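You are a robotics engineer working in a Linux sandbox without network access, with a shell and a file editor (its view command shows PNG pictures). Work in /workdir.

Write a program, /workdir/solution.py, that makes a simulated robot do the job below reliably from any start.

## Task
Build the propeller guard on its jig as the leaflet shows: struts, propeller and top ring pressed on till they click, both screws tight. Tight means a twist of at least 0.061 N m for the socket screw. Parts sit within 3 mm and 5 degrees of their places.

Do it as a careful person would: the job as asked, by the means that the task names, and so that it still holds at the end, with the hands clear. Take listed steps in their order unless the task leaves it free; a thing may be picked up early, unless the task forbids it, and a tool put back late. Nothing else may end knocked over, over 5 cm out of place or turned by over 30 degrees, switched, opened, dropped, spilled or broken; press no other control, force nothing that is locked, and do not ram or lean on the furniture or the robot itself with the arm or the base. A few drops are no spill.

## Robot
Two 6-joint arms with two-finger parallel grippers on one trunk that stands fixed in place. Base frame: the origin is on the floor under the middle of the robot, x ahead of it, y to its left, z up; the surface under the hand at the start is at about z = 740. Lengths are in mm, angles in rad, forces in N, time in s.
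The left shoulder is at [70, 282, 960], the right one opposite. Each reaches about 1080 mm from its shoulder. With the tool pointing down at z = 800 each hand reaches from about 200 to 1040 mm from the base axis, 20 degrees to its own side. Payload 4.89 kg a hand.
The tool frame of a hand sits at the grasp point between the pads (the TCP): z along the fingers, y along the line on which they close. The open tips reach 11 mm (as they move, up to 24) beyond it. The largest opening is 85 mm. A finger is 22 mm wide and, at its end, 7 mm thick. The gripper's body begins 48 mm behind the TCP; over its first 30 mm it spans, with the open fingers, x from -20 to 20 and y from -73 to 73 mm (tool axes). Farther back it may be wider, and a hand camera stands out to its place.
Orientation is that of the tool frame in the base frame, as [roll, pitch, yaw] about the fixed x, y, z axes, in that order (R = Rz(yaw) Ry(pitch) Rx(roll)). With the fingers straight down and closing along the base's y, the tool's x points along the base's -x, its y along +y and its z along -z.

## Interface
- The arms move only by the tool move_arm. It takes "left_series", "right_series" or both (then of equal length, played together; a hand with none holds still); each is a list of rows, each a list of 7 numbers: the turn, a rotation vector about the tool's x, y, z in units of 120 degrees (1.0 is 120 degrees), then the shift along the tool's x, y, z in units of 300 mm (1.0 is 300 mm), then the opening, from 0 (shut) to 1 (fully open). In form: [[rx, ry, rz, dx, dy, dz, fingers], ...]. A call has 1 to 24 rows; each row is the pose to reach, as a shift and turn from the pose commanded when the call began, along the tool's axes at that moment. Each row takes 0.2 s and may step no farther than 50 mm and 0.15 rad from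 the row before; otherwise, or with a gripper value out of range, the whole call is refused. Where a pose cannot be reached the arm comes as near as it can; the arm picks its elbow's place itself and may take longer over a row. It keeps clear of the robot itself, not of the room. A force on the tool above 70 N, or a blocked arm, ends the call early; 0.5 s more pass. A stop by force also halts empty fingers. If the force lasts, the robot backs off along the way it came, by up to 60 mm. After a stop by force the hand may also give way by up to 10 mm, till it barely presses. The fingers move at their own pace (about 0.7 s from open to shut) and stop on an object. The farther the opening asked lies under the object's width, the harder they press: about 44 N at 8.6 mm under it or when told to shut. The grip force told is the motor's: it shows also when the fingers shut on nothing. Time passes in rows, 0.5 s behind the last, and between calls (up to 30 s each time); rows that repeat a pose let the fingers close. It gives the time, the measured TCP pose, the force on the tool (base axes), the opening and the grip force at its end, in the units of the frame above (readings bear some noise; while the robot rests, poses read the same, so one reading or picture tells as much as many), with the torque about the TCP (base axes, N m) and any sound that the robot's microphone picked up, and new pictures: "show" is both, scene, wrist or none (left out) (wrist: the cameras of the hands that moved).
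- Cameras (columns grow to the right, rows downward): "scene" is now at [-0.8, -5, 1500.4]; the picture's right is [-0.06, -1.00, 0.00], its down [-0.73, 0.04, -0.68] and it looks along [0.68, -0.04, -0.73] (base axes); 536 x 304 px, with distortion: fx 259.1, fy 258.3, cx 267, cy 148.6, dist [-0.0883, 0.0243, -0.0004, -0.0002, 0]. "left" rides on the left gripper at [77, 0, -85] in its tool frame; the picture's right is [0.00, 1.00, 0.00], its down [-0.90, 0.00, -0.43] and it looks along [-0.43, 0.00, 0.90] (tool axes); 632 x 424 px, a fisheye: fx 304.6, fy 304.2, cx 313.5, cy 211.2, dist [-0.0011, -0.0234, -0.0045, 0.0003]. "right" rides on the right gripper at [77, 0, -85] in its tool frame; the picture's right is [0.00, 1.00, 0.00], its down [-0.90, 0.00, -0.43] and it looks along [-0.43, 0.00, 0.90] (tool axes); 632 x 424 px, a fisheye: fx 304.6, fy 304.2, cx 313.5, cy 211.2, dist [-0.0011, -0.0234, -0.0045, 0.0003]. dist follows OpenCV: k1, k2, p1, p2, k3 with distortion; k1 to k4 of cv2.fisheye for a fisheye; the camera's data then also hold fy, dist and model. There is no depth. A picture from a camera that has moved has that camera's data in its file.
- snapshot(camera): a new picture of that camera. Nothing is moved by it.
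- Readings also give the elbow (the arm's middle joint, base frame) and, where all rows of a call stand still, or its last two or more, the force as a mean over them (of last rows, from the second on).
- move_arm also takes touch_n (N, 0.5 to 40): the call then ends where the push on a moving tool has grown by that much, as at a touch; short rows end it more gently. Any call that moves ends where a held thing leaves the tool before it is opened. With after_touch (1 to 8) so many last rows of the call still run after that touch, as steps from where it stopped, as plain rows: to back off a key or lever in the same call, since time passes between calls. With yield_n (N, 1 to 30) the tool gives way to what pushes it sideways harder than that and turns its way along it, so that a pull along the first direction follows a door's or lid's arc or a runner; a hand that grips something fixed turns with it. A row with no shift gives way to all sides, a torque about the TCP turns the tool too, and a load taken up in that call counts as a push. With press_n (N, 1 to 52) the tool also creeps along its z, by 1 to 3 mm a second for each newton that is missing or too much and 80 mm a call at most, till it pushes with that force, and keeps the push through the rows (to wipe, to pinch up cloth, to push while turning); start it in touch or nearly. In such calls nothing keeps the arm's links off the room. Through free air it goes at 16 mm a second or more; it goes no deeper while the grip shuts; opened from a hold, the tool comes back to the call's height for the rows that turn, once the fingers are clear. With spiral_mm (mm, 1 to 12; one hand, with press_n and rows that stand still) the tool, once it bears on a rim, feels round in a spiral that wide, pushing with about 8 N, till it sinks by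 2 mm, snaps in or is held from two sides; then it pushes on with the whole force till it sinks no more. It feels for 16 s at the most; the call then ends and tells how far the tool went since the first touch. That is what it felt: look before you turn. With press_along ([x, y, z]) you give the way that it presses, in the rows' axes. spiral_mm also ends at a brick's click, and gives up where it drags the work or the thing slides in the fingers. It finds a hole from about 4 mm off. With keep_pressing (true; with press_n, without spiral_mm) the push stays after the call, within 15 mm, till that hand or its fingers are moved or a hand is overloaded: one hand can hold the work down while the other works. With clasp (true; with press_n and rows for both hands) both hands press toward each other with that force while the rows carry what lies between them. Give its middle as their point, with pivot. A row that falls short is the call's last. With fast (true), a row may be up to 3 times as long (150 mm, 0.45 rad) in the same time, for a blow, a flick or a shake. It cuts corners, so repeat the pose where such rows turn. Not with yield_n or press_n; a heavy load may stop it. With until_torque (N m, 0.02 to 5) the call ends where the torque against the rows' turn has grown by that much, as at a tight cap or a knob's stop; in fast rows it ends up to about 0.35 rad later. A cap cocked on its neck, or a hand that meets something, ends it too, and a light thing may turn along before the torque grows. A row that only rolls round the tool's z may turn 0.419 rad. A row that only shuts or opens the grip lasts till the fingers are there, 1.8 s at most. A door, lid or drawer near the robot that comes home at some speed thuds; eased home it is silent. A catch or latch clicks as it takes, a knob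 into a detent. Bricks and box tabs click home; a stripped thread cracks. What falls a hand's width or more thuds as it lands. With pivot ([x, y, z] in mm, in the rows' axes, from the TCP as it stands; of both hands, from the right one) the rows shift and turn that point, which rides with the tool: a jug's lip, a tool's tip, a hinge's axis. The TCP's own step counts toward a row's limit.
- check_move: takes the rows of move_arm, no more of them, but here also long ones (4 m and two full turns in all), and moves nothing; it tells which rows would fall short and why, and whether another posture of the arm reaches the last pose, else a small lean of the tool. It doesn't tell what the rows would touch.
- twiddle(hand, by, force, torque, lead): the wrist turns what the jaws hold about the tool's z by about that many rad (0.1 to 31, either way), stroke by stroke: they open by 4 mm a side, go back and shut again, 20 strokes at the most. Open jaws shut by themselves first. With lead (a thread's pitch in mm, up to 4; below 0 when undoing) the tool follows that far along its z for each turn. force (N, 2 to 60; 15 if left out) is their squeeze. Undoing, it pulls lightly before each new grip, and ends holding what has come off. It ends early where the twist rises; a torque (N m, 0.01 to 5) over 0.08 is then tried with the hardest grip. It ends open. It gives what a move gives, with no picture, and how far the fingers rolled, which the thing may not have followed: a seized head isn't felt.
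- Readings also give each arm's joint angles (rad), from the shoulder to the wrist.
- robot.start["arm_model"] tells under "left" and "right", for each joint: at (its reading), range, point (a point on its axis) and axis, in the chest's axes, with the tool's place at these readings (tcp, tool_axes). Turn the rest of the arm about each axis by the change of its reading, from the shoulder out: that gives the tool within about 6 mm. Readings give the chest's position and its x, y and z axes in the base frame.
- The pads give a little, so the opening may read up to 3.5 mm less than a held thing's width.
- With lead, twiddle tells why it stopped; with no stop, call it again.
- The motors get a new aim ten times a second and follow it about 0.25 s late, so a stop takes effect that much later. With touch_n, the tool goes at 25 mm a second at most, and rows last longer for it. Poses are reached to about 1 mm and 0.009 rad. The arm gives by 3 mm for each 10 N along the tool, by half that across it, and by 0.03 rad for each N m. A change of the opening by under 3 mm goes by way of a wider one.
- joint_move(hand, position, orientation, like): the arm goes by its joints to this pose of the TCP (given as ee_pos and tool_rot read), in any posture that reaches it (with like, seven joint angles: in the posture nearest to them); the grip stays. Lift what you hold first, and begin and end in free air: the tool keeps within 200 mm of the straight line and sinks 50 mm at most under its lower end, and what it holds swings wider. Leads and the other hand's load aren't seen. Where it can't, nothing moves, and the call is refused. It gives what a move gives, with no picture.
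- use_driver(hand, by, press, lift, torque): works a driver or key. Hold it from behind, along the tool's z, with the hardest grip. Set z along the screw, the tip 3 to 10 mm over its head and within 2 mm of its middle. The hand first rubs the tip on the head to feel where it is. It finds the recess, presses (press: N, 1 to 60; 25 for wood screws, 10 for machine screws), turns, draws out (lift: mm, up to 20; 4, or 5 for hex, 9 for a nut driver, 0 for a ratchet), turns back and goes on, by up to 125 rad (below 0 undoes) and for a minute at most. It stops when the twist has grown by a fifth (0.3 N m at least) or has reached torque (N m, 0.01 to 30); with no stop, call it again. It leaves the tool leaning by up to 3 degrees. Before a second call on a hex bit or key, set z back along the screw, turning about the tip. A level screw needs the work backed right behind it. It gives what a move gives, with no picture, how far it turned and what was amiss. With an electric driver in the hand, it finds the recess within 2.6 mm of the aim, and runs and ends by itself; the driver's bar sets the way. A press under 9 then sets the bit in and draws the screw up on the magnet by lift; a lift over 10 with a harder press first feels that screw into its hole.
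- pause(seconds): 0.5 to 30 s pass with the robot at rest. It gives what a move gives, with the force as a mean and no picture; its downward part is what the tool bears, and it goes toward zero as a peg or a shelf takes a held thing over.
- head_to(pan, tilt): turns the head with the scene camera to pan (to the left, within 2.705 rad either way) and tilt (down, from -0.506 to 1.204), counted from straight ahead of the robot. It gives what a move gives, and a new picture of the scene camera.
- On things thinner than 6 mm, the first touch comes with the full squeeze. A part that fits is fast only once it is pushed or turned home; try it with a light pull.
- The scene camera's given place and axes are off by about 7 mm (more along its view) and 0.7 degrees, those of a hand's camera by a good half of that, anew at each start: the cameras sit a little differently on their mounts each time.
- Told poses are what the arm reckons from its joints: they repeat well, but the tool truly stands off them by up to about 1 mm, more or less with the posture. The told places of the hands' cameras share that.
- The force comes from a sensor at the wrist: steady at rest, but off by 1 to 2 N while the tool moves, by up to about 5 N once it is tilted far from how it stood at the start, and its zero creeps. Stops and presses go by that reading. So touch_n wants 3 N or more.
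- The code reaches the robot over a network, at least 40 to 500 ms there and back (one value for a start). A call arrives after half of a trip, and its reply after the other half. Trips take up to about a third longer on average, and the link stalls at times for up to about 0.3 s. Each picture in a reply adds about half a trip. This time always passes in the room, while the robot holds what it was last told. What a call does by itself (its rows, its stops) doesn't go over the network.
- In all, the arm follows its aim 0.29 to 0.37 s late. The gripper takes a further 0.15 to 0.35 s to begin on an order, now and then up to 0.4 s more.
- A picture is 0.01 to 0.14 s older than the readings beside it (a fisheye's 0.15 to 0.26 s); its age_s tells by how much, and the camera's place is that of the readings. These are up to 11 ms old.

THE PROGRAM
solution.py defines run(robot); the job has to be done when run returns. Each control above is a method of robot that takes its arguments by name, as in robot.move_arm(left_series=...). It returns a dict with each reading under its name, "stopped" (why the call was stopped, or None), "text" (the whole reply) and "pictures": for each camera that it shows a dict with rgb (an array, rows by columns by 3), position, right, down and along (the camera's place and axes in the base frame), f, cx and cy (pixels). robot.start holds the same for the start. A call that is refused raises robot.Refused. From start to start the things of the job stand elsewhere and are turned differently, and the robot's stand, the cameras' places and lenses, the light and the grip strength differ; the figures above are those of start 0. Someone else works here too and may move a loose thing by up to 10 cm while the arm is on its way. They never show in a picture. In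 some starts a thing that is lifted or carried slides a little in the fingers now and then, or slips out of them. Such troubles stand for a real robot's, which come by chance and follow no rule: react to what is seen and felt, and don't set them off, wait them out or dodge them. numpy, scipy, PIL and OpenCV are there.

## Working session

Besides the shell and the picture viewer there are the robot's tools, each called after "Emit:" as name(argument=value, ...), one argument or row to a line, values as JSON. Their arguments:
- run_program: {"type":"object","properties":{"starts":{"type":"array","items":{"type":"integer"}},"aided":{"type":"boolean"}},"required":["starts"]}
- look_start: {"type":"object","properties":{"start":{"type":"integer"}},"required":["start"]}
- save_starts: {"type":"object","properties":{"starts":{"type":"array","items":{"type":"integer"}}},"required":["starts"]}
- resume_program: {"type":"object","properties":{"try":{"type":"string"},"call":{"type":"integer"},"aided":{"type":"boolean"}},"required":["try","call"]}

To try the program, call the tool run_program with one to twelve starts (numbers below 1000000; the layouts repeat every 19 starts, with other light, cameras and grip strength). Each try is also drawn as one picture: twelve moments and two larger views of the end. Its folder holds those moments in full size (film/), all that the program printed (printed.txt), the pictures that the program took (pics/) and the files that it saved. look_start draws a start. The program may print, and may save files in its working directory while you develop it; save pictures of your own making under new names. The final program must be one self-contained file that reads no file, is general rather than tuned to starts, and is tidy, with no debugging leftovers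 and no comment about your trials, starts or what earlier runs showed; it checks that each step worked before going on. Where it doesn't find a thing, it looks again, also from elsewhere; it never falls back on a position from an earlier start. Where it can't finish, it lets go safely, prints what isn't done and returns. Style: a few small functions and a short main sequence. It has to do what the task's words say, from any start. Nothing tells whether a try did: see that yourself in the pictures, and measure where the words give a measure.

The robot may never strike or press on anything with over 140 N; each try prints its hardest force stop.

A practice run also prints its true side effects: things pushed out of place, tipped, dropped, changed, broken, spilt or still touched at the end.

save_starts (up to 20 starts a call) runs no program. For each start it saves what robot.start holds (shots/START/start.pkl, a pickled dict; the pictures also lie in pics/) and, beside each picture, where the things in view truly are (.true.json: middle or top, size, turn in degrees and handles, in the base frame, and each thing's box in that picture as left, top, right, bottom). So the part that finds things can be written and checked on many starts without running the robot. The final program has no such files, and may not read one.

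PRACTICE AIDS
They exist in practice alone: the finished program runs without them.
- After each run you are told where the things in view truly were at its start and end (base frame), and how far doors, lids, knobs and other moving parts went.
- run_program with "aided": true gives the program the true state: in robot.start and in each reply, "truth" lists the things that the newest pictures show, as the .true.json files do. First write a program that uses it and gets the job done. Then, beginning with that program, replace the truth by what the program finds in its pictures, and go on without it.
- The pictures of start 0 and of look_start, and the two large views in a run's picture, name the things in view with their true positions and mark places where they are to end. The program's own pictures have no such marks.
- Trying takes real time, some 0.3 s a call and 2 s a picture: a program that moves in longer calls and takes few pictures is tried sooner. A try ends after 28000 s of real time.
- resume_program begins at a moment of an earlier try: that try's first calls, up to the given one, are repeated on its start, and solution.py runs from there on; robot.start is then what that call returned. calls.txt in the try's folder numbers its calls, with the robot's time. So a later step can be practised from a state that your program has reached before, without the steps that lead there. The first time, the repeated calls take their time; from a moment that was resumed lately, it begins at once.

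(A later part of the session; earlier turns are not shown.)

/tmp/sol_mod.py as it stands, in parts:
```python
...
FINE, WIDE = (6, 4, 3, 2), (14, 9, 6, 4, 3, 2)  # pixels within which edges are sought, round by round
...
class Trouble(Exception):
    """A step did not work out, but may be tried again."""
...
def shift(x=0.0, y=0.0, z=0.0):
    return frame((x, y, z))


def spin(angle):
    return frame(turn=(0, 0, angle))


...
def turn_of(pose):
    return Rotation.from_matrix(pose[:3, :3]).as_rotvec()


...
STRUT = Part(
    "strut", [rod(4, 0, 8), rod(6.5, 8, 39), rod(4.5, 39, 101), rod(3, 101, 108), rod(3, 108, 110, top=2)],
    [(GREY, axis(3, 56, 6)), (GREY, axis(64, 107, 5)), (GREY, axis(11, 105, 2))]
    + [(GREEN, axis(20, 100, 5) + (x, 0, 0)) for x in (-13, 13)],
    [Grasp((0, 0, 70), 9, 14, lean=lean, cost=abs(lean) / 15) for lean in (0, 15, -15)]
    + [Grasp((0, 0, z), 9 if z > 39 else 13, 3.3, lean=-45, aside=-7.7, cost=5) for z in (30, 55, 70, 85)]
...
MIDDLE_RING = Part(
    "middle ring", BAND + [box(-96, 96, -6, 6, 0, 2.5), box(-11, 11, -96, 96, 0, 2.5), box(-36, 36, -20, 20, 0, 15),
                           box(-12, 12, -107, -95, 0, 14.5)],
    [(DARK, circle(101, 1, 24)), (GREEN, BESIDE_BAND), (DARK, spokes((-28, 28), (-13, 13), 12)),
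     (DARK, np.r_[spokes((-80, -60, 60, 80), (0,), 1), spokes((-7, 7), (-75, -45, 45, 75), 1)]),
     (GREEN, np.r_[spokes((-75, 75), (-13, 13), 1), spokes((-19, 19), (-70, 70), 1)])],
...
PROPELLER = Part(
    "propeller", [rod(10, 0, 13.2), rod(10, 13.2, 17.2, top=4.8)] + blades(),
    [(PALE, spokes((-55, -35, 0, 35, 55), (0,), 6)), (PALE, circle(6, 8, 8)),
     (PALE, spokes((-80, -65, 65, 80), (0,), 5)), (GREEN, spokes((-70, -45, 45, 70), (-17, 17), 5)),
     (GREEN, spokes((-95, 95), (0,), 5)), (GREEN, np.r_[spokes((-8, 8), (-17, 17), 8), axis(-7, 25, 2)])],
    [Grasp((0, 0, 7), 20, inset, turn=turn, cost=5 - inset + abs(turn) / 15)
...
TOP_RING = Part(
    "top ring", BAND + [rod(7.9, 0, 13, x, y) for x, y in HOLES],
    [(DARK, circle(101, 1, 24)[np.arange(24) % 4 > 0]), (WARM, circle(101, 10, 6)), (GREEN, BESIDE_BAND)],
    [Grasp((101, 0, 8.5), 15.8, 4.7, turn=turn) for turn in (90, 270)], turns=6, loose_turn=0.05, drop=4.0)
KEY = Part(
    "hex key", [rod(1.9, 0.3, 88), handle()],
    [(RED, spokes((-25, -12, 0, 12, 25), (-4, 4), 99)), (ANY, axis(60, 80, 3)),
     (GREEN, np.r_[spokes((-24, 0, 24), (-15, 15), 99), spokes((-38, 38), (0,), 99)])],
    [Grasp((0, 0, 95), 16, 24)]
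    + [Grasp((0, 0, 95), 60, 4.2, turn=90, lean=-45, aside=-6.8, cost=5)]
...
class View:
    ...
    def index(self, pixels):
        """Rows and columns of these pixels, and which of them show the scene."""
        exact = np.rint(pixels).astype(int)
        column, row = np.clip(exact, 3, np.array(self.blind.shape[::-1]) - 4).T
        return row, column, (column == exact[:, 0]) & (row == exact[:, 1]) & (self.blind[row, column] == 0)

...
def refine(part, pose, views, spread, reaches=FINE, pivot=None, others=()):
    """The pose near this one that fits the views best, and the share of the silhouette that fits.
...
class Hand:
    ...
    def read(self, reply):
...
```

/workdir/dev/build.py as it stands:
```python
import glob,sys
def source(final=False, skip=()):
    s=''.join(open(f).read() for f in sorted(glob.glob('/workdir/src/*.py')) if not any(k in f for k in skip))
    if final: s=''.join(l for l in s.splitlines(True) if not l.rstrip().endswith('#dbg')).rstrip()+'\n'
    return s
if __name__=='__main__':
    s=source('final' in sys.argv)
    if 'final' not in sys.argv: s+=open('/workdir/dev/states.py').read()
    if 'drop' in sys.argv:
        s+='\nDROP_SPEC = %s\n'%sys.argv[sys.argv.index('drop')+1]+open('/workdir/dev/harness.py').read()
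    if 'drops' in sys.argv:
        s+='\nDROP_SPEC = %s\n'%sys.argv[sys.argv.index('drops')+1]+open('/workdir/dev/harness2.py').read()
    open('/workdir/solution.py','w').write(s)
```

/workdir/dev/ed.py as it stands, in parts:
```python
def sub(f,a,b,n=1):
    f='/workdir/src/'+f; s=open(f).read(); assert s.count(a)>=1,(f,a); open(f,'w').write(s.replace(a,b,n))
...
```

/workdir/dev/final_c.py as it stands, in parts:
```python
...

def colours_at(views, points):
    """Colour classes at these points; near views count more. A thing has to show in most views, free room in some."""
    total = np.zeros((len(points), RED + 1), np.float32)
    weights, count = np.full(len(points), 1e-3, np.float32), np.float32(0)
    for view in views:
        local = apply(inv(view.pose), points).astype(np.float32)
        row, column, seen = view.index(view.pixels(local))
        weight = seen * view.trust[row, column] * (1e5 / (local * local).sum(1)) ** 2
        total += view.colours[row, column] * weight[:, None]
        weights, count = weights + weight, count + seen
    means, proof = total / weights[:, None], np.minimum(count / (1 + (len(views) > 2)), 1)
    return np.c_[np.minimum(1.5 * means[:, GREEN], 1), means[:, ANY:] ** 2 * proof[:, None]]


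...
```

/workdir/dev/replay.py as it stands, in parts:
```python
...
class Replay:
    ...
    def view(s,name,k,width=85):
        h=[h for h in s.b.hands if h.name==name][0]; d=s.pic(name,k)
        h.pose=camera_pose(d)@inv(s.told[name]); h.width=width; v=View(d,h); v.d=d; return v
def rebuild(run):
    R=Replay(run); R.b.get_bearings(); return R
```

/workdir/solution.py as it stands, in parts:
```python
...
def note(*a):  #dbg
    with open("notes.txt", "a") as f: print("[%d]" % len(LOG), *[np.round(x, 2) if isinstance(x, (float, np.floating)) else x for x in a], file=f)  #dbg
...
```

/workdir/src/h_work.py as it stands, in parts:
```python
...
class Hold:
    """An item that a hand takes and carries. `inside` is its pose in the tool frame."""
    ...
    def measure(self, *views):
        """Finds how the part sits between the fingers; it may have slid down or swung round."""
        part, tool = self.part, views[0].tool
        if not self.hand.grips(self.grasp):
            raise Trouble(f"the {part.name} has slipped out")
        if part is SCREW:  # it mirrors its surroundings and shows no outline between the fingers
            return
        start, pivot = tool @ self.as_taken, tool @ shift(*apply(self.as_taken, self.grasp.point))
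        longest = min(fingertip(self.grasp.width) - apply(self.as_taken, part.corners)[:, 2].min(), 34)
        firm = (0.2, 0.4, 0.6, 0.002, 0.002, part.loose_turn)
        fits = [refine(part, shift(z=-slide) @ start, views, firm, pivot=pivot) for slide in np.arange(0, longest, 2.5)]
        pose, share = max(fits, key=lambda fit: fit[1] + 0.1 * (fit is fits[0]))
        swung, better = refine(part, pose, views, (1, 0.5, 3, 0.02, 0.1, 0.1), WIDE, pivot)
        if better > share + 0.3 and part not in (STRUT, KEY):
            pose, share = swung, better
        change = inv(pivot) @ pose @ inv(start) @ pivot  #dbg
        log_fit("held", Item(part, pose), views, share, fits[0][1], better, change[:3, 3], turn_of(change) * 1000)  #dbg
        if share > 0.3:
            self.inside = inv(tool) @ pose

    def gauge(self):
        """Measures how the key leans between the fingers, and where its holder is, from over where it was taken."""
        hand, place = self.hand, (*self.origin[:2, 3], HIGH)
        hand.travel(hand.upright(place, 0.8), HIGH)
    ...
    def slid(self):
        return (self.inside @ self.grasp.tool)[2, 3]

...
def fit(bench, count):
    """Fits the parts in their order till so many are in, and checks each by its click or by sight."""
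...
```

```bash
cd /workdir && grep -h "held \(propeller\|top ring\|middle ring\)" runs/04[0-3]_*/notes.txt | cut -c1-170 | sort -k3,3 -s | awk '{print}' | head -120
```

```text
[54] held middle ring [762.5   1.3 881. ] 0.88 0.88 0.89 [0.31 0.28 0.5 ] [ 0.61 -0.23  3.18]
[55] held middle ring [762.7  -0.4 860.2] 0.9 0.9 0.91 [0.28 0.29 0.58] [-0.19 -0.48  2.97]
[56] held middle ring [762.4   1.8 881.7] 0.89 0.89 0.89 [0.28 0.28 0.55] [ 0.08 -0.69  3.02]
[57] held middle ring [761.7   0.  860.8] 0.9 0.9 0.91 [0.29 0.3  0.55] [ 0.1  -0.44  2.93]
[58] held middle ring [762.8   0.9 882. ] 0.89 0.89 0.89 [0.28 0.28 0.54] [ 0.39 -0.57  3.07]
[59] held middle ring [764.   -0.1 860.9] 0.9 0.9 0.91 [0.29 0.29 0.54] [ 0.14 -0.6   2.88]
[60] held middle ring [762.9   1.2 881.5] 0.88 0.88 0.89 [0.28 0.29 0.52] [ 0.61 -0.67  3.  ]
[61] held middle ring [762.3   0.8 859.9] 0.9 0.9 0.9 [0.27 0.29 0.58] [-0.05 -0.68  2.78]
[62] held middle ring [762.2   1.7 882.6] 0.88 0.88 0.88 [0.27 0.28 0.55] [ 0.47 -0.92  2.94]
[63] held middle ring [761.8   1.1 861.1] 0.9 0.9 0.91 [0.36 0.28 0.47] [0.86 0.75 2.57]
[67] held middle ring [762.5   0.9 881.1] 0.9 0.9 0.91 [0.33 0.31 0.57] [-2.56  1.06 -0.7 ]
[54] held middle ring [ 762.7 -100.1  881.9] 0.89 0.89 0.9 [-0.01  0.25  0.29] [ 0.95 -0.39  1.8 ]
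[54] held middle ring [661.7   1.  881.7] 0.89 0.89 0.88 [0.17 0.17 0.65] [ 1.74  2.52 -0.01]
[54] held middle ring [614.  -49.4 881.8] 0.89 0.89 0.89 [-0.01  0.17  0.25] [2.45 1.53 2.19]
[54] held middle ring [ 662.3 -100.4  880.5] 0.85 0.85 0.86 [-0.68  0.02  0.07] [-0.1  -2.54  4.63]
[54] held middle ring [763.4  49.1 881. ] 0.9 0.9 0.9 [0.27 0.51 0.1 ] [-2.25 -0.53 -0.1 ]
[55] held middle ring [763.3  48.  861.6] 0.89 0.89 0.89 [0.27 0.51 0.1 ] [-1.7  -0.36 -0.01]
[56] held middle ring [763.   50.4 881.5] 0.9 0.9 0.9 [0.27 0.5  0.09] [-2.29 -0.29  0.05]
[54] held middle ring [ 662.4 -100.4  881.5] 0.93 0.93 0.93 [0.56 0.3  0.57] [-1.04  1.5   0.09]
[54] held middle ring [664.  -49.6 878.6] 0.85 0.85 0.86 [0.43 0.38 2.99] [ 1.15  3.09 -0.92]
[56] held middle ring [761.    0.4 882. ] 0.88 0.88 0.88 [-0.3   0.08  0.04] [-1.17 -2.52  0.13]
[57] held middle ring [763.5   0.4 860.9] 0.88 0.88 0.87 [-0.3   0.08  0.04] [-1.26 -2.42  0.23]
[54] held middle ring [ 662.1 -148.8  881.1] 0.9 0.9 0.9 [0.41 0.03 0.42] [-1.47  1.05  4.23]
[59] held middle ring [ 761.9 -150.8  881.6] 0.86 0.86 0.87 [ 0.01  0.39 -0.2 ] [ 0.68  2.67 -0.13]
[59] held middle ring [762.8 -51.2 881.7] 0.91 0.91 0.91 [-0.16  0.23  0.22] [-0.3   0.08 -1.04]
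[60] held middle ring [764.  -50.7 860.8] 0.91 0.91 0.92 [-0.17  0.23  0.22] [-0.25 -1.   -0.88]
[63] held middle ring [764.5  -0.2 880.3] 0.88 0.88 0.9 [ 0.15 -0.21  0.68] [ 6.02 -0.49 -3.62]
[63] held middle ring [764.1 -99.6 881.1] 0.87 0.87 0.86 [-0.15  0.04  0.29] [-2.56 -0.92 -1.4 ]
[68] held middle ring [762.7  49.8 880.8] 0.88 0.88 0.88 [-0.03 -0.05  0.39] [-1.18  1.41 -0.94]
[64] held middle ring [762.5   0.5 880.8] 0.89 0.89 0.89 [ 0.19  0.08 -0.06] [-0.88  1.07  0.66]
[65] held middle ring [763.6   0.5 860.5] 0.88 0.88 0.88 [ 0.18  0.08 -0.04] [-0.52  0.7   0.67]
[54] held middle ring [ 664.1 -100.5  881.2] 0.94 0.94 0.94 [0.36 0.02 0.51] [-3.51  2.46  0.4 ]
[220] held middle ring [ 663.7 -100.7  881.4] 0.93 0.93 0.93 [-0.14  0.04  0.43] [ 0.87 -0.72 -0.16]
[54] held middle ring [762.5  49.4 880.9] 0.91 0.91 0.9 [0.32 0.28 0.29] [-1.53 -0.24 -1.52]
[59] held middle ring [ 763.5 -150.4  882.1] 0.89 0.89 0.89 [ 0.37 -0.11  0.04] [ 2.74  2.07 -1.89]
[56] held middle ring [763.9   0.1 881.6] 0.9 0.9 0.9 [0.04 0.28 0.42] [ 0.8  -0.7  -2.77]
[66] held middle ring [ 763.9 -100.8  881.4] 0.92 0.92 0.92 [ 0.37 -0.04  0.64] [-2.36  0.98 -0.1 ]
[127] held propeller [661.8  -0.4 870. ] 0.81 0.81 0.86 [ 0.27  0.1  -0.68] [-0.15  0.26  2.42]
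[105] held propeller [613.8 -49.1 868.4] 0.82 0.82 0.82 [0.14 0.06 0.43] [-0.09  0.2   2.5 ]
[113] held propeller [662.6 -99.1 870.8] 0.8 0.8 0.81 [ 0.09  0.08 -0.25] [-0.21  0.63 -1.26]
[104] held propeller [662.3 -99.6 868.2] 0.75 0.75 0.81 [0.44 0.48 0.39] [ 0.07  0.78 -2.01]
[115] held propeller [662.8 -49.5 869.8] 0.82 0.82 0.82 [-0.23  0.23 -0.48] [-0.09 -0.1  -1.05]
[128] held propeller [762.4  -0.6 869. ] 0.77 0.77 0.82 [ 0.35  0.1  -0.12] [-0.15  0.65 -4.05]
[108] held propeller [ 661.8 -149.3  870.3] 0.81 0.81 0.85 [ 0.1  -0.13 -0.75] [-0.11  0.18  2.19]
[128] held propeller [ 763.8 -151.   870.8] 0.66 0.66 0.79 [ 0.24  0.04 -1.06] [-0.3   0.87 -1.44]
[128] held propeller [764.1 -51.3 869.4] 0.73 0.73 0.83 [ 0.33 -0.03  0.03] [-0.21  0.7   2.29]
[129] held propeller [763.2  49.9 870.3] 0.78 0.78 0.85 [ 0.28 -0.12 -0.28] [-0.08  0.26 -5.06]
[239] held propeller [ 763.  -149.8  868.7] 0.75 0.75 0.74 [-0.08  0.46 -0.26] [ -0.01  -0.2  -16.64]
[240] held propeller [ 760.8 -151.1  867. ] 0.63 0.63 0.78 [-0.12  0.58  0.55] [ 0.45 -0.55 10.47]
[241] held propeller [ 761.2 -150.5  868.9] 0.7 0.7 0.8 [-0.17  0.56  0.53] [ 0.52 -0.58 14.73]
[242] held propeller [ 761.6 -150.2  867.9] 0.69 0.69 0.79 [-0.18  0.52  0.32] [ 0.53 -0.6  16.42]
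[243] held propeller [ 761.  -150.5  868.3] 0.65 0.65 0.8 [-0.13  0.58  0.53] [ 0.46 -0.58 19.63]
[244] held propeller [ 761.5 -148.4  868. ] 0.63 0.63 0.81 [-0.14  0.55  0.46] [ 0.48 -0.51 21.23]
[132] held propeller [762.6   0.3 869.9] 0.75 0.75 0.8 [ 0.06  0.22 -1.14] [-0.2   0.22  0.05]
[133] held propeller [762.2  -0.4 869. ] 0.77 0.77 0.78 [ 0.1   0.19 -1.11] [-0.26  0.38  0.67]
[134] held propeller [761.9   0.1 869.1] 0.78 0.78 0.81 [ 0.11  0.21 -1.15] [-0.27  0.36  0.66]
[135] held propeller [761.7  -0.1 869.2] 0.75 0.75 0.77 [ 0.09  0.21 -1.16] [-0.3   0.43  0.66]
[136] held propeller [762.9   1.1 867.6] 0.71 0.71 0.81 [ 0.17  0.24 -0.96] [-0.46  1.03  0.78]
[137] held propeller [762.3   1.6 868.2] 0.68 0.68 0.79 [ 0.14  0.21 -1.14] [-0.46  1.01  1.43]
[141] held propeller [763.   -0.2 869.9] 0.77 0.77 0.76 [ 0.11  0.01 -0.16] [0.02 0.24 9.31]
[142] held propeller [761.8  -0.7 868.1] 0.81 0.81 0.82 [ 0.04  0.05 -0.36] [ 0.    0.15 10.55]
[143] held propeller [761.8   1.3 867.8] 0.76 0.76 0.78 [ 0.07  0.   -0.1 ] [-0.02  0.05 10.7 ]
[144] held propeller [761.7  -0.4 869.3] 0.82 0.82 0.82 [ 0.04  0.02 -0.19] [-0.03  0.01 11.2 ]
[145] held propeller [762.4  -0.  868.6] 0.78 0.78 0.74 [ 0.07  0.02 -0.02] [ 0.   0.1 10.6]
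[146] held propeller [761.2   2.  868.7] 0.76 0.76 0.77 [ 0.02  0.01 -0.14] [-0.03 -0.03 11.67]
[150] held propeller [761.9   0.3 869.2] 0.76 0.76 0.79 [ 0.17  0.27 -0.42] [-0.29  0.39  2.78]
[151] held propeller [762.    0.8 868.3] 0.76 0.76 0.79 [ 0.15  0.26 -0.44] [-0.28  0.28  6.07]
[152] held propeller [762.3   2.1 868.3] 0.76 0.76 0.79 [ 0.1   0.27 -0.41] [-0.17  0.23  8.65]
[153] held propeller [761.4  -0.2 867.2] 0.76 0.76 0.79 [ 0.15  0.34 -0.19] [-0.24  0.24 10.49]
[154] held propeller [761.7   0.7 868.4] 0.77 0.77 0.83 [ 0.16  0.34 -0.19] [-0.23  0.26 12.1 ]
[155] held propeller [761.5  -0.6 867.6] 0.76 0.76 0.79 [ 0.16  0.39 -0.12] [-0.16  0.17 12.5 ]
[159] held propeller [762.4   0.  869.5] 0.79 0.79 0.8 [ 0.03  0.18 -0.33] [-0.1   0.05  1.69]
[160] held propeller [761.6  -0.4 868.1] 0.75 0.75 0.8 [ 0.05  0.17 -0.55] [-0.27  0.67  0.7 ]
[161] held propeller [762.3   0.7 867.7] 0.68 0.68 0.71 [ 0.13  0.18 -0.3 ] [-0.31  0.69  0.73]
[162] held propeller [762.6   0.4 867.7] 0.65 0.65 0.74 [ 0.17  0.21 -0.2 ] [-0.37  0.82  0.45]
[163] held propeller [763.4  -0.6 869.7] 0.8 0.35 0.8 [-0.16  0.2  -1.39] [ -3.26 106.19   1.08]
[164] held propeller [761.6   0.6 869. ] 0.81 0.32 0.81 [-0.19  0.2  -1.4 ] [ -2.57 112.49   1.1 ]
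[168] held propeller [762.5  -0.2 869.7] 0.75 0.75 0.78 [ 0.17  0.07 -0.45] [-0.01  0.47 63.09]
[169] held propeller [762.7   1.5 868.6] 0.71 0.71 0.74 [ 0.19  0.15 -0.57] [ 0.05  0.66 38.2 ]
[170] held propeller [761.7  -0.1 867.9] 0.77 0.77 0.8 [ 0.19  0.16 -0.76] [-0.03  0.52 33.57]
[171] held propeller [762.3   1.1 867.5] 0.75 0.75 0.78 [ 0.2   0.16 -0.67] [ 0.03  0.66 29.14]
[172] held propeller [764.4  -0.9 868.7] 0.69 0.69 0.78 [ 0.18  0.19 -0.73] [-0.    0.54 24.52]
[173] held propeller [760.9  -0.8 868.4] 0.75 0.75 0.82 [ 0.16  0.22 -0.82] [ 0.02  0.5  21.31]
[177] held propeller [762.4  -0.2 868.8] 0.66 0.66 0.77 [-0.14  0.49  0.25] [  0.24  -0.41 -29.33]
[178] held propeller [762.3   1.4 868.2] 0.71 0.71 0.8 [-0.15  0.45  0.19] [  0.28  -0.52 -16.53]
[179] held propeller [761.1  -1.  868.4] 0.74 0.74 0.84 [-0.12  0.5   0.3 ] [  0.27  -0.4  -11.09]
[180] held propeller [762.    0.7 867.6] 0.68 0.68 0.81 [-0.1   0.5   0.31] [ 0.25 -0.4  -5.16]
[181] held propeller [762.3   1.  869. ] 0.68 0.68 0.79 [-0.19  0.45  0.05] [ 0.38 -0.48 -1.12]
[182] held propeller [761.6  -0.1 868.8] 0.69 0.69 0.82 [-0.16  0.49  0.2 ] [ 0.38 -0.48  2.8 ]
[131] held top ring [662.5   0.8 880.9] 0.74 0.74 0.75 [0.02 0.13 0.05] [-0.87  0.22 -2.36]
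[109] held top ring [611.9 -50.  881.6] 0.74 0.74 0.75 [ 0.08  0.14 -0.27] [ 2.49 -0.75 -1.38]
[117] held top ring [661.6 -99.8 880.1] 0.76 0.76 0.75 [0.11 0.08 0.44] [-0.96 -0.1  -0.82]
[118] held top ring [ 662.9 -100.   866.9] 0.68 0.38 0.68 [0.42 0.06 0.4 ] [ 1.05 34.15 -7.92]
[119] held top ring [ 662.1 -100.1  881.2] 0.8 0.45 0.8 [0.56 0.04 0.4 ] [ 0.38 33.41 -9.79]
[120] held top ring [ 662.8 -100.6  866.6] 0.7 0.38 0.7 [0.55 0.07 0.4 ] [  0.75  33.4  -11.54]
[121] held top ring [662.4 -99.8 880.4] 0.8 0.48 0.8 [0.54 0.05 0.39] [  0.25  33.51 -11.94]
[122] held top ring [ 663.1 -100.1  867.2] 0.71 0.36 0.71 [0.63 0.07 0.37] [  5.61  37.86 -14.56]
[123] held top ring [ 663.4 -100.1  880.5] 0.81 0.44 0.81 [0.55 0.07 0.39] [  5.01  36.7  -14.25]
[108] held top ring [661.7 -99.7 880.6] 0.79 0.79 0.79 [ 0.17  0.36 -0.47] [-3.57 -0.05 -4.61]
[119] held top ring [662.8 -49.9 880.6] 0.74 0.74 0.75 [0.07 0.16 0.86] [ 2.92 -0.56 -1.6 ]
[132] held top ring [763.7   0.2 880.4] 0.79 0.79 0.79 [0.09 0.13 0.34] [-1.62 -1.28 -7.31]
[133] held top ring [763.5   0.2 867.3] 0.72 0.72 0.73 [0.06 0.2  0.39] [-1.72 -1.51 -8.48]
[134] held top ring [763.5   0.7 880.2] 0.75 0.75 0.76 [0.07 0.17 0.44] [-2.08 -1.28 -9.03]
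[135] held top ring [763.1   0.4 866.8] 0.7 0.7 0.73 [0.05 0.2  0.3 ] [-0.9  -2.29 -7.6 ]
[136] held top ring [763.3   0.9 880.4] 0.78 0.78 0.76 [0.08 0.18 0.33] [-0.9  -2.38 -8.34]
[137] held top ring [763.9   0.4 867.5] 0.73 0.73 0.73 [0.06 0.17 0.21] [ 0.25 -1.6  -8.18]
[138] held top ring [763.1   0.4 880.4] 0.75 0.75 0.76 [0.07 0.15 0.22] [-0.22 -1.51 -8.57]
[139] held top ring [763.2   0.6 867. ] 0.72 0.72 0.72 [0.05 0.16 0.17] [ 0.43 -1.76 -8.64]
[140] held top ring [763.8   0.8 880.6] 0.79 0.79 0.78 [0.07 0.15 0.16] [-0.   -1.51 -9.22]
[112] held top ring [ 661.1 -150.5  880.9] 0.75 0.75 0.74 [0.05 0.01 0.11] [0.83 0.44 4.59]
[132] held top ring [ 764.  -150.3  880.6] 0.76 0.76 0.78 [ 0.08 -0.12  0.01] [-1.81  1.04 -0.91]
[132] held top ring [763.8 -51.7 875.3] 0.57 0.57 0.75 [-0.01  0.03  3.89] [-13.03   0.4   -6.16]
[148] held top ring [763.6   0.5 880.4] 0.71 0.71 0.72 [0.1  0.37 0.32] [-1.58 -1.55  1.05]
[142] held top ring [762.8  49.7 880.7] 0.68 0.68 0.68 [ 0.11 -0.12  0.03] [0.88 1.6  2.28]
```

```bash
cd /workdir/dev && cat > /tmp/e.py <<'E'
from ed import *
sub(H,'''        fits = [refine(part, shift(z=-slide) @ start, views, firm, pivot=pivot) for slide in np.arange(0, longest, 2.5)]
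''','''        slid = [shift(z=-slide) @ start for slide in np.arange(0, longest, 2.5)]
        fits = [refine(part, pose, views, firm, pivot=pivot) for pose in slid]
''')
sub(H,'''            pose, share = swung, better
''','''            pose, share = swung, better
        if share < 0.55 and part in (MIDDLE_RING, PROPELLER, TOP_RING):  # these are held by something round
            turns = [pivot @ spin(turn * part.loose_turn) @ inv(pivot) for turn in np.arange(-3.5, 3.6, 0.5)]
            fits = [refine(part, turn @ pose, views, firm, pivot=pivot) for turn in turns for pose in slid[:3]]
            pose, share = max((pose, share + 0.15), *fits, key=lambda fit: fit[1]) if 0 else best_of((pose, share), fits, 0.15)
''')
E
python - < /tmp/e.py; cat > /tmp/e.py <<'E'
from ed import *
s=open(H).read()
a=s.index('        slid = [shift'); b=s.index('        change = inv(pivot)')
s=s[:a]+'''        slid = [shift(z=-slide) @ start for slide in np.arange(0, longest, 2.5)]
        pose, share, *others = chain(refine(part, slid[0], views, firm, pivot=pivot), [])
'''*0+'''        slid = [shift(z=-slide) @ start for slide in np.arange(0, longest, 2.5)]
        fits = [refine(part, guess, views, firm, pivot=pivot) for guess in slid]
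        pose, share = preferred(fits[0], fits, 0.1)
        if part not in (STRUT, KEY):
            swung = refine(part, pose, views, (1, 0.5, 3, 0.02, 0.1, 0.1), WIDE, pivot)
            pose, share = preferred((pose, share), [swung], 0.3)
        if share < 0.55 and part in (MIDDLE_RING, PROPELLER, TOP_RING):  # these are held by something round
            turns = [pivot @ spin(turn * part.loose_turn) @ inv(pivot) for turn in np.arange(-3.5, 3.6, 0.5)]
            fits = [refine(part, turn @ guess, views, firm, pivot=pivot) for turn in turns for guess in slid[:3]]
            pose, share = preferred((pose, share), fits, 0.15)
'''+s[b:]
s=s.replace("share, fits[0][1], better, change","share, change")
s=s.replace('''            self.inside = inv(tool) @ pose

    def gauge''','''            self.inside = inv(tool) @ pose
        elif part is PROPELLER and self.item.tries < 3:  # it would go on with any heading
            raise Trouble("the propeller cannot be made out between the fingers")

    def gauge''')
s=s.replace('"""Finds how the part sits between the fingers; it may have slid down or swung round."""','"""Finds how the part sits between the fingers; it may have slid down, swung or turned."""')
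open(H,'w').write(s)
sub(C,'''def colours_at(views, points):''','''def preferred(fit, others, lead):
    """Of fits given as (pose, share): this one, unless another is better by the lead."""
    best = max(others, key=lambda other: other[1])
    return best if best[1] > fit[1] + lead else fit


def colours_at(views, points):''')
E
python - < /tmp/e.py; sed -n 55,84p ../src/h_work.py; python build.py; cat > /tmp/x.py <<'E'
from replay import *
import time
R=rebuild('056_start1075'); b=R.b
v=R.view('right',525,width=18.5)
g=PROPELLER.grasps[0]
h=Hold.__new__(Hold); h.part=PROPELLER; h.grasp=g; h.inside=h.as_taken=inv(g.tool); h.hand=NS(grips=lambda g:True); h.item=NS(tries=1)
for yaw in (0,0.1,0.2,-0.2,-0.3,-0.4,-0.11):
    h.inside=h.as_taken=inv(g.tool)@spin(yaw)
    t=time.process_time()
    try: h.measure(v)
    except Trouble as e: print(e)
    print(yaw,turn_of(g.tool@h.inside),(g.tool@h.inside)[:3,3],time.process_time()-t)
E
python - < /tmp/x.py
```

```text
    def measure(self, *views):
        """Finds how the part sits between the fingers; it may have slid down or swung round."""
        part, tool = self.part, views[0].tool
        if not self.hand.grips(self.grasp):
            raise Trouble(f"the {part.name} has slipped out")
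        if part is SCREW:  # it mirrors its surroundings and shows no outline between the fingers
            return
        start, pivot = tool @ self.as_taken, tool @ shift(*apply(self.as_taken, self.grasp.point))
        longest = min(fingertip(self.grasp.width) - apply(self.as_taken, part.corners)[:, 2].min(), 34)
        firm = (0.2, 0.4, 0.6, 0.002, 0.002, part.loose_turn)
        slid = [shift(z=-slide) @ start for slide in np.arange(0, longest, 2.5)]
        fits = [refine(part, pose, views, firm, pivot=pivot) for pose in slid]
        pose, share = max(fits, key=lambda fit: fit[1] + 0.1 * (fit is fits[0]))
        swung, better = refine(part, pose, views, (1, 0.5, 3, 0.02, 0.1, 0.1), WIDE, pivot)
        if better > share + 0.3 and part not in (STRUT, KEY):
            pose, share = swung, better
        if share < 0.55 and part in (MIDDLE_RING, PROPELLER, TOP_RING):  # these are held by something round
            turns = [pivot @ spin(turn * part.loose_turn) @ inv(pivot) for turn in np.arange(-3.5, 3.6, 0.5)]
            fits = [refine(part, turn @ pose, views, firm, pivot=pivot) for turn in turns for pose in slid[:3]]
            pose, share = max((pose, share + 0.15), *fits, key=lambda fit: fit[1]) if 0 else best_of((pose, share), fits, 0.15)
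        change = inv(pivot) @ pose @ inv(start) @ pivot  #dbg
        log_fit("held", Item(part, pose), views, share, fits[0][1], better, change[:3, 3], turn_of(change) * 1000)  #dbg
        if share > 0.3:
            self.inside = inv(tool) @ pose

    def gauge(self):
        """Measures how the key leans between the fingers, and where its holder is, from over where it was taken."""
        hand, place = self.hand, (*self.origin[:2, 3], HIGH)
        hand.travel(hand.upright(place, 0.8), HIGH)
        first, second = (hand.look(hand.upright(place, twist)) for twist in (0.8, -0.8))Traceback (most recent call last):
  File "<stdin>", line 2, in <module>
FileNotFoundError: [Errno 2] No such file or directory: 'h_work.py'
Traceback (most recent call last):
  File "<stdin>", line 10, in <module>
  File "/tmp/sol_mod.py", line 1363, in measure
    pose, share = max((pose, share + 0.15), *fits, key=lambda fit: fit[1]) if 0 else best_of((pose, share), fits, 0.15)
                                                                                     ^^^^^^^
NameError: name 'best_of' is not defined
```

```bash
cd /workdir/dev && sed -i "s#open(H)#open('/workdir/src/'+H)#; s#open(H,'w')#open('/workdir/src/'+H,'w')#" /tmp/e.py && python - < /tmp/e.py; sed -n 55,84p ../src/h_work.py; python build.py; python - < /tmp/x.py
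```

```text
    def measure(self, *views):
        """Finds how the part sits between the fingers; it may have slid down, swung or turned."""
        part, tool = self.part, views[0].tool
        if not self.hand.grips(self.grasp):
            raise Trouble(f"the {part.name} has slipped out")
        if part is SCREW:  # it mirrors its surroundings and shows no outline between the fingers
            return
        start, pivot = tool @ self.as_taken, tool @ shift(*apply(self.as_taken, self.grasp.point))
        longest = min(fingertip(self.grasp.width) - apply(self.as_taken, part.corners)[:, 2].min(), 34)
        firm = (0.2, 0.4, 0.6, 0.002, 0.002, part.loose_turn)
        slid = [shift(z=-slide) @ start for slide in np.arange(0, longest, 2.5)]
        fits = [refine(part, guess, views, firm, pivot=pivot) for guess in slid]
        pose, share = preferred(fits[0], fits, 0.1)
        if part not in (STRUT, KEY):
            swung = refine(part, pose, views, (1, 0.5, 3, 0.02, 0.1, 0.1), WIDE, pivot)
            pose, share = preferred((pose, share), [swung], 0.3)
        if share < 0.55 and part in (MIDDLE_RING, PROPELLER, TOP_RING):  # these are held by something round
            turns = [pivot @ spin(turn * part.loose_turn) @ inv(pivot) for turn in np.arange(-3.5, 3.6, 0.5)]
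            fits = [refine(part, turn @ guess, views, firm, pivot=pivot) for turn in turns for guess in slid[:3]]
            pose, share = preferred((pose, share), fits, 0.15)
        change = inv(pivot) @ pose @ inv(start) @ pivot  #dbg
        log_fit("held", Item(part, pose), views, share, change[:3, 3], turn_of(change) * 1000)  #dbg
        if share > 0.3:
            self.inside = inv(tool) @ pose
        elif part is PROPELLER and self.item.tries < 3:  # it would go on with any heading
            raise Trouble("the propeller cannot be made out between the fingers")

    def gauge(self):
        """Measures how the key leans between the fingers, and where its holder is, from over where it was taken."""
        hand, place = self.hand, (*self.origin[:2, 3], HIGH)
0 [ 0.    0.   -0.11] [-0.41 -0.1  -0.54] 1.0546612149999959
0.1 [ 0.    0.   -0.11] [-0.41 -0.1  -0.54] 1.0451921619999993
0.2 [ 0.    0.   -0.11] [-0.41 -0.1  -0.54] 1.0545661859999953
-0.2 [ 0.    0.   -0.11] [-0.41 -0.1  -0.54] 1.0133004689999936
-0.3 [ 0.    0.   -0.11] [-0.41 -0.1  -0.54] 1.008676158
-0.4 [ 0.    0.   -0.11] [-0.41 -0.1  -0.54] 1.0205022730000053
-0.11 [ 0.    0.   -0.11] [-0.41 -0.1  -0.51] 0.17057770499999947
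```

```bash
cd /workdir/dev && python build.py final && cd .. && awk 'length>120' solution.py; grep -c "dbg\|note(" solution.py; python -c "import solution" && cp solution.py dev/final_d.py; diff dev/final_c.py solution.py
```

```text
0
503a504,509
> def preferred(fit, others, lead):
>     """Of fits given as (pose, share): this one, unless another is better by the lead."""
>     best = max(others, key=lambda other: other[1])
>     return best if best[1] > fit[1] + lead else fit
> 
> 
1328c1334
<         """Finds how the part sits between the fingers; it may have slid down or swung round."""
---
>         """Finds how the part sits between the fingers; it may have slid down, swung or turned."""
1337,1341c1343,1352
<         fits = [refine(part, shift(z=-slide) @ start, views, firm, pivot=pivot) for slide in np.arange(0, longest, 2.5)]
<         pose, share = max(fits, key=lambda fit: fit[1] + 0.1 * (fit is fits[0]))
<         swung, better = refine(part, pose, views, (1, 0.5, 3, 0.02, 0.1, 0.1), WIDE, pivot)
<         if better > share + 0.3 and part not in (STRUT, KEY):
<             pose, share = swung, better
---
>         slid = [shift(z=-slide) @ start for slide in np.arange(0, longest, 2.5)]
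>         fits = [refine(part, guess, views, firm, pivot=pivot) for guess in slid]
>         pose, share = preferred(fits[0], fits, 0.1)
>         if part not in (STRUT, KEY):
>             swung = refine(part, pose, views, (1, 0.5, 3, 0.02, 0.1, 0.1), WIDE, pivot)
>             pose, share = preferred((pose, share), [swung], 0.3)
>         if share < 0.55 and part in (MIDDLE_RING, PROPELLER, TOP_RING):  # these are held by something round
>             turns = [pivot @ spin(turn * part.loose_turn) @ inv(pivot) for turn in np.arange(-3.5, 3.6, 0.5)]
>             fits = [refine(part, turn @ guess, views, firm, pivot=pivot) for turn in turns for guess in slid[:3]]
>             pose, share = preferred((pose, share), fits, 0.15)
1343a1355,1356
>         elif part is PROPELLER and self.item.tries < 3:  # it would go on with any heading
>             raise Trouble("the propeller cannot be made out between the fingers")
```

Emit:
run_program(
  starts=[1083,1084,1085,1086,1087,1088],
)

```text
start 1083: the program ran to its end; ended at 1400 s after 547 calls; force stops 0; side effects: none; picture: runs/058_start1083/film.png
truly, at the start (base frame, mm): spoked middle ring middle [789.0, 328.0, 751.0], turned -94.0 degrees; carbon arm tube middle [587.0, 20.0, 760.0], turned -90.0 degrees; motor clamp middle [585.0, -216.0, 761.0], turned -101.0 degrees; guard strut middle [593.0, 408.0, 802.0], turned -90.0 degrees; guard strut middle [593.0, 362.0, 802.0], turned -90.0 degrees; guard strut middle [593.0, 317.0, 802.0], turned -90.0 degrees; guard strut middle [593.0, 272.0, 802.0], turned -90.0 degrees; guard strut middle [593.0, 227.0, 802.0], turned -90.0 degrees; guard strut middle [593.0, 182.0, 802.0], turned -90.0 degrees; socket screw middle [777.0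, 171.0, 750.0], turned 120.0 degrees; white propeller middle [850.0, -388.0, 755.0], turned 113.0 degrees; top guard ring middle [790.0, -344.0, 747.0], turned -81.0 degrees; lower guard ring middle [763.0, 0.0, 754.0], turned -90.0 degrees; red hex key middle [885.0, -172.0, 797.0], turned -90.0 degrees
truly, at the end (base frame, mm): spoked middle ring middle [763.0, 1.0, 802.0], turned -90.0 degrees; carbon arm tube middle [763.0, -65.0, 805.0], turned -90.0 degrees; motor clamp middle [763.0, 1.0, 827.0], turned -90.0 degrees; guard strut middle [712.0, 88.0, 807.0], turned -116.0 degrees; guard strut middle [813.0, 88.0, 807.0], turned -116.0 degrees; guard strut middle [662.0, 0.0, 807.0], turned -110.0 degrees; guard strut middle [864.0, 0.0, 807.0], turned -122.0 degrees; guard strut middle [712.0, -87.0, 807.0], turned -118.0 degrees; guard strut middle [813.0, -87.0, 807.0], turned -120.0 degrees; socket screw middle [792.0, 1.0, 812.0], turned -170.0 degrees; socket screw middle [734.0, 1.0, 812.0], turned 83.0 degrees; white propeller middle [763.0, 1.0, 848.0], turned -90.0 degrees; top guard ring middle [763.0, 0.0, 859.0], turned -30.0 degrees

start 1084: the program ran to its end; ended at 1571 s after 542 calls; force stops 0; side effects: none; picture: runs/058_start1084/film.png
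truly, at the start (base frame, mm): spoked middle ring middle [719.0, 375.0, 751.0], turned 72.0 degrees; carbon arm tube middle [537.0, 70.0, 760.0], turned -90.0 degrees; motor clamp middle [532.0, -90.0, 761.0], turned 148.0 degrees; guard strut middle [543.0, 458.0, 802.0], turned -90.0 degrees; guard strut middle [543.0, 412.0, 802.0], turned -90.0 degrees; guard strut middle [543.0, 367.0, 802.0], turned -90.0 degrees; guard strut middle [543.0, 322.0, 802.0], turned -90.0 degrees; guard strut middle [543.0, 277.0, 802.0], turned -90.0 degrees; guard strut middle [543.0, 232.0, 802.0], turned -90.0 degrees; socket screw middle [878.0, 228.0, 750.0], turned 98.0 degrees; socket screw middle [756.0, 183.0, 750.0], turned 48.0 degrees; white propeller middle [576.0, -294.0, 748.0], turned 74.0 degrees; top guard ring middle [708.0, -313.0, 747.0], turned -116.0 degrees; red hex key middle [835.0, -122.0, 797.0], turned -90.0 degrees; lower guard ring middle [713.0, 50.0, 754.0], turned -90.0 degrees
truly, at the end (base frame, mm): spoked middle ring middle [714.0, 50.0, 802.0], turned -90.0 degrees; carbon arm tube middle [713.0, -15.0, 805.0], turned -90.0 degrees; motor clamp middle [714.0, 50.0, 827.0], turned 90.0 degrees; guard strut middle [663.0, 138.0, 807.0], turned -118.0 degrees; guard strut middle [764.0, 138.0, 807.0], turned -124.0 degrees; guard strut middle [612.0, 50.0, 807.0], turned -120.0 degrees; guard strut middle [814.0, 50.0, 807.0], turned -110.0 degrees; guard strut middle [663.0, -37.0, 807.0], turned -109.0 degrees; guard strut middle [764.0, -37.0, 807.0], turned -124.0 degrees; socket screw middle [685.0, 50.0, 812.0], turned 65.0 degrees; socket screw middle [743.0, 50.0, 812.0], turned -40.0 degrees; white propeller middle [714.0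, 50.0, 848.0], turned 90.0 degrees; top guard ring middle [713.0, 50.0, 859.0], turned -90.0 degrees

start 1085: the program ran to its end; ended at 1646 s after 631 calls; force stops 0; side effects: none; picture: runs/058_start1085/film.png
truly, at the start (base frame, mm): spoked middle ring middle [623.0, 216.0, 751.0], turned 77.0 degrees; carbon arm tube middle [438.0, -130.0, 760.0], turned -90.0 degrees; motor clamp middle [573.0, -344.0, 761.0], turned -99.0 degrees; guard strut middle [443.0, 258.0, 802.0], turned -90.0 degrees; guard strut middle [443.0, 213.0, 802.0], turned -90.0 degrees; guard strut middle [443.0, 168.0, 802.0], turned -90.0 degrees; guard strut middle [443.0, 123.0, 802.0], turned -90.0 degrees; guard strut middle [443.0, 78.0, 802.0], turned -90.0 degrees; guard strut middle [443.0, 33.0, 802.0], turned -90.0 degrees; socket screw middle [671.0, -286.0, 750.0], turned -57.0 degrees; socket screw middle [521.0, 12.0, 750.0], turned -16.0 degrees; white propeller middle [386.0, -328.0, 748.0], turned -85.0 degrees; top guard ring middle [641.0, -538.0, 747.0], turned -177.0 degrees; red hex key middle [735.0, -322.0, 797.0], turned -90.0 degrees; lower guard ring middle [613.0, -150.0, 754.0], turned -90.0 degrees; leaflet middle [890.0, -156.0, 873.0], turned -92.0 degrees
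truly, at the end (base frame, mm): spoked middle ring middle [613.0, -150.0, 802.0], turned -90.0 degrees; carbon arm tube middle [613.0, -216.0, 805.0], turned -90.0 degrees; motor clamp middle [613.0, -150.0, 827.0], turned -90.0 degrees; guard strut middle [562.0, -63.0, 807.0], turned -110.0 degrees; guard strut middle [663.0, -62.0, 807.0], turned -117.0 degrees; guard strut middle [512.0, -150.0, 807.0], turned -120.0 degrees; guard strut middle [714.0, -150.0, 807.0], turned -130.0 degrees; guard strut middle [563.0, -237.0, 807.0], turned -125.0 degrees; guard strut middle [664.0, -237.0, 807.0], turned -120.0 degrees; socket screw middle [642.0, -150.0, 812.0], turned -51.0 degrees; socket screw middle [584.0, -150.0, 812.0], turned -72.0 degrees; white propeller middle [613.0, -150.0, 848.0], turned -90.0 degrees; top guard ring middle [613.0, -150.0, 859.0], turned -150.0 degrees; red hex key middle [737.0, -321.0, 797.0], turned -90.0 degrees
Trying again: the hex key does not go in

start 1086: the program ran to its end; ended at 1495 s after 594 calls; force stops 0; side effects: none; picture: runs/058_start1086/film.png
truly, at the start (base frame, mm): spoked middle ring middle [735.0, 184.0, 751.0], turned -89.0 degrees; carbon arm tube middle [623.0, -67.0, 750.0], turned -91.0 degrees; motor clamp middle [628.0, -268.0, 761.0], turned 164.0 degrees; guard strut middle [593.0, 308.0, 802.0], turned -90.0 degrees; guard strut middle [593.0, 262.0, 802.0], turned -90.0 degrees; guard strut middle [593.0, 217.0, 802.0], turned -90.0 degrees; guard strut middle [593.0, 172.0, 802.0], turned -90.0 degrees; guard strut middle [593.0, 127.0, 802.0], turned -90.0 degrees; guard strut middle [593.0, 82.0, 802.0], turned -90.0 degrees; white propeller middle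 [763.0, -463.0, 748.0], turned 117.0 degrees; top guard ring middle [787.0, -476.0, 747.0], turned -69.0 degrees; lower guard ring middle [763.0, -100.0, 754.0], turned -90.0 degrees; red hex key middle [885.0, -272.0, 797.0], turned -90.0 degrees
truly, at the end (base frame, mm): spoked middle ring middle [763.0, -100.0, 802.0], turned -90.0 degrees; carbon arm tube middle [763.0, -166.0, 805.0], turned -90.0 degrees; motor clamp middle [763.0, -100.0, 827.0], turned 90.0 degrees; guard strut middle [713.0, -12.0, 807.0], turned -123.0 degrees; guard strut middle [814.0, -13.0, 807.0], turned -108.0 degrees; guard strut middle [662.0, -100.0, 807.0], turned -121.0 degrees; guard strut middle [864.0, -100.0, 807.0], turned -117.0 degrees; guard strut middle [713.0, -187.0, 807.0], turned -122.0 degrees; guard strut middle [814.0, -188.0, 807.0], turned -116.0 degrees; socket screw middle [734.0, -100.0, 812.0], turned 155.0 degrees; socket screw middle [792.0, -100.0, 812.0], turned -131.0 degrees; white propeller middle [763.0, -100.0, 848.0], turned 90.0 degrees; top guard ring middle [763.0, -100.0, 859.0], turned -30.0 degrees

start 1087: the program ran to its end; ended at 1299 s after 500 calls; force stops 0; side effects: none; picture: runs/058_start1087/film.png
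truly, at the start (base frame, mm): spoked middle ring middle [670.0, 381.0, 751.0], turned -88.0 degrees; carbon arm tube middle [487.0, 70.0, 760.0], turned -90.0 degrees; motor clamp middle [484.0, -143.0, 761.0], turned 10.0 degrees; guard strut middle [493.0, 458.0, 802.0], turned -90.0 degrees; guard strut middle [493.0, 412.0, 802.0], turned -90.0 degrees; guard strut middle [493.0, 367.0, 802.0], turned -90.0 degrees; guard strut middle [493.0, 322.0, 802.0], turned -90.0 degrees; guard strut middle [493.0, 277.0, 802.0], turned -90.0 degrees; guard strut middle [493.0, 232.0, 802.0], turned -90.0 degrees; socket screw middle [601.0, 216.0, 750.0], turned 46.0 degrees; socket screw middle [698.0, 213.0, 750.0], turned -121.0 degrees; white propeller middle [702.0, -271.0, 748.0], turned 120.0 degrees; top guard ring middle [676.0, -286.0, 747.0], turned -82.0 degrees; lower guard ring middle [663.0, 50.0, 754.0], turned -90.0 degrees; red hex key middle [785.0, -122.0, 797.0], turned -90.0 degrees
truly, at the end (base frame, mm): spoked middle ring middle [662.0, 50.0, 802.0], turned -90.0 degrees; carbon arm tube middle [662.0, -16.0, 805.0], turned -90.0 degrees; motor clamp middle [663.0, 50.0, 827.0], turned 90.0 degrees; guard strut middle [612.0, 138.0, 807.0], turned -130.0 degrees; guard strut middle [713.0, 138.0, 807.0], turned -118.0 degrees; guard strut middle [562.0, 50.0, 807.0], turned -126.0 degrees; guard strut middle [764.0, 50.0, 807.0], turned -117.0 degrees; guard strut middle [612.0, -37.0, 807.0], turned -117.0 degrees; guard strut middle [713.0, -37.0, 807.0], turned -119.0 degrees; socket screw middle [633.0, 50.0, 812.0], turned 23.0 degrees; socket screw middle [691.0, 50.0, 812.0], turned -177.0 degrees; white propeller middle [663.0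, 50.0, 848.0], turned 90.0 degrees; top guard ring middle [663.0, 50.0, 859.0], turned -30.0 degrees

start 1088: the program ran to its end; ended at 1484 s after 552 calls; force stops 0; side effects: none; picture: runs/058_start1088/film.png
truly, at the start (base frame, mm): spoked middle ring middle [733.0, 140.0, 751.0], turned -90.0 degrees; carbon arm tube middle [567.0, -112.0, 750.0], turned -90.0 degrees; motor clamp middle [581.0, -247.0, 761.0], turned -66.0 degrees; guard strut middle [593.0, 308.0, 802.0], turned -90.0 degrees; guard strut middle [593.0, 262.0, 802.0], turned -90.0 degrees; guard strut middle [593.0, 217.0, 802.0], turned -90.0 degrees; guard strut middle [593.0, 172.0, 802.0], turned -90.0 degrees; guard strut middle [593.0, 127.0, 802.0], turned -90.0 degrees; guard strut middle [593.0, 82.0, 802.0], turned -90.0 degrees; socket screw middle [546.0, 23.0, 750.0], turned -18.0 degrees; white propeller middle [675.0, -380.0, 754.0], turned 81.0 degrees; top guard ring middle [743.0, -440.0, 747.0], turned -90.0 degrees; red hex key middle [885.0, -272.0, 797.0], turned -90.0 degrees; lower guard ring middle [763.0, -100.0, 754.0], turned -90.0 degrees
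truly, at the end (base frame, mm): spoked middle ring middle [763.0, -99.0, 802.0], turned -90.0 degrees; carbon arm tube middle [763.0, -165.0, 805.0], turned -90.0 degrees; motor clamp middle [763.0, -100.0, 827.0], turned -90.0 degrees; guard strut middle [713.0, -12.0, 807.0], turned -111.0 degrees; guard strut middle [814.0, -12.0, 807.0], turned -109.0 degrees; guard strut middle [662.0, -100.0, 807.0], turned -117.0 degrees; guard strut middle [864.0, -100.0, 807.0], turned -114.0 degrees; guard strut middle [713.0, -187.0, 807.0], turned -121.0 degrees; guard strut middle [814.0, -187.0, 807.0], turned -117.0 degrees; socket screw middle [734.0, -99.0, 812.0], turned 148.0 degrees; socket screw middle [792.0, -99.0, 812.0], turned -78.0 degrees; white propeller middle [763.0, -100.0, 848.0], turned -90.0 degrees; top guard ring middle [763.0, -100.0, 859.0], turned -90.0 degrees
```

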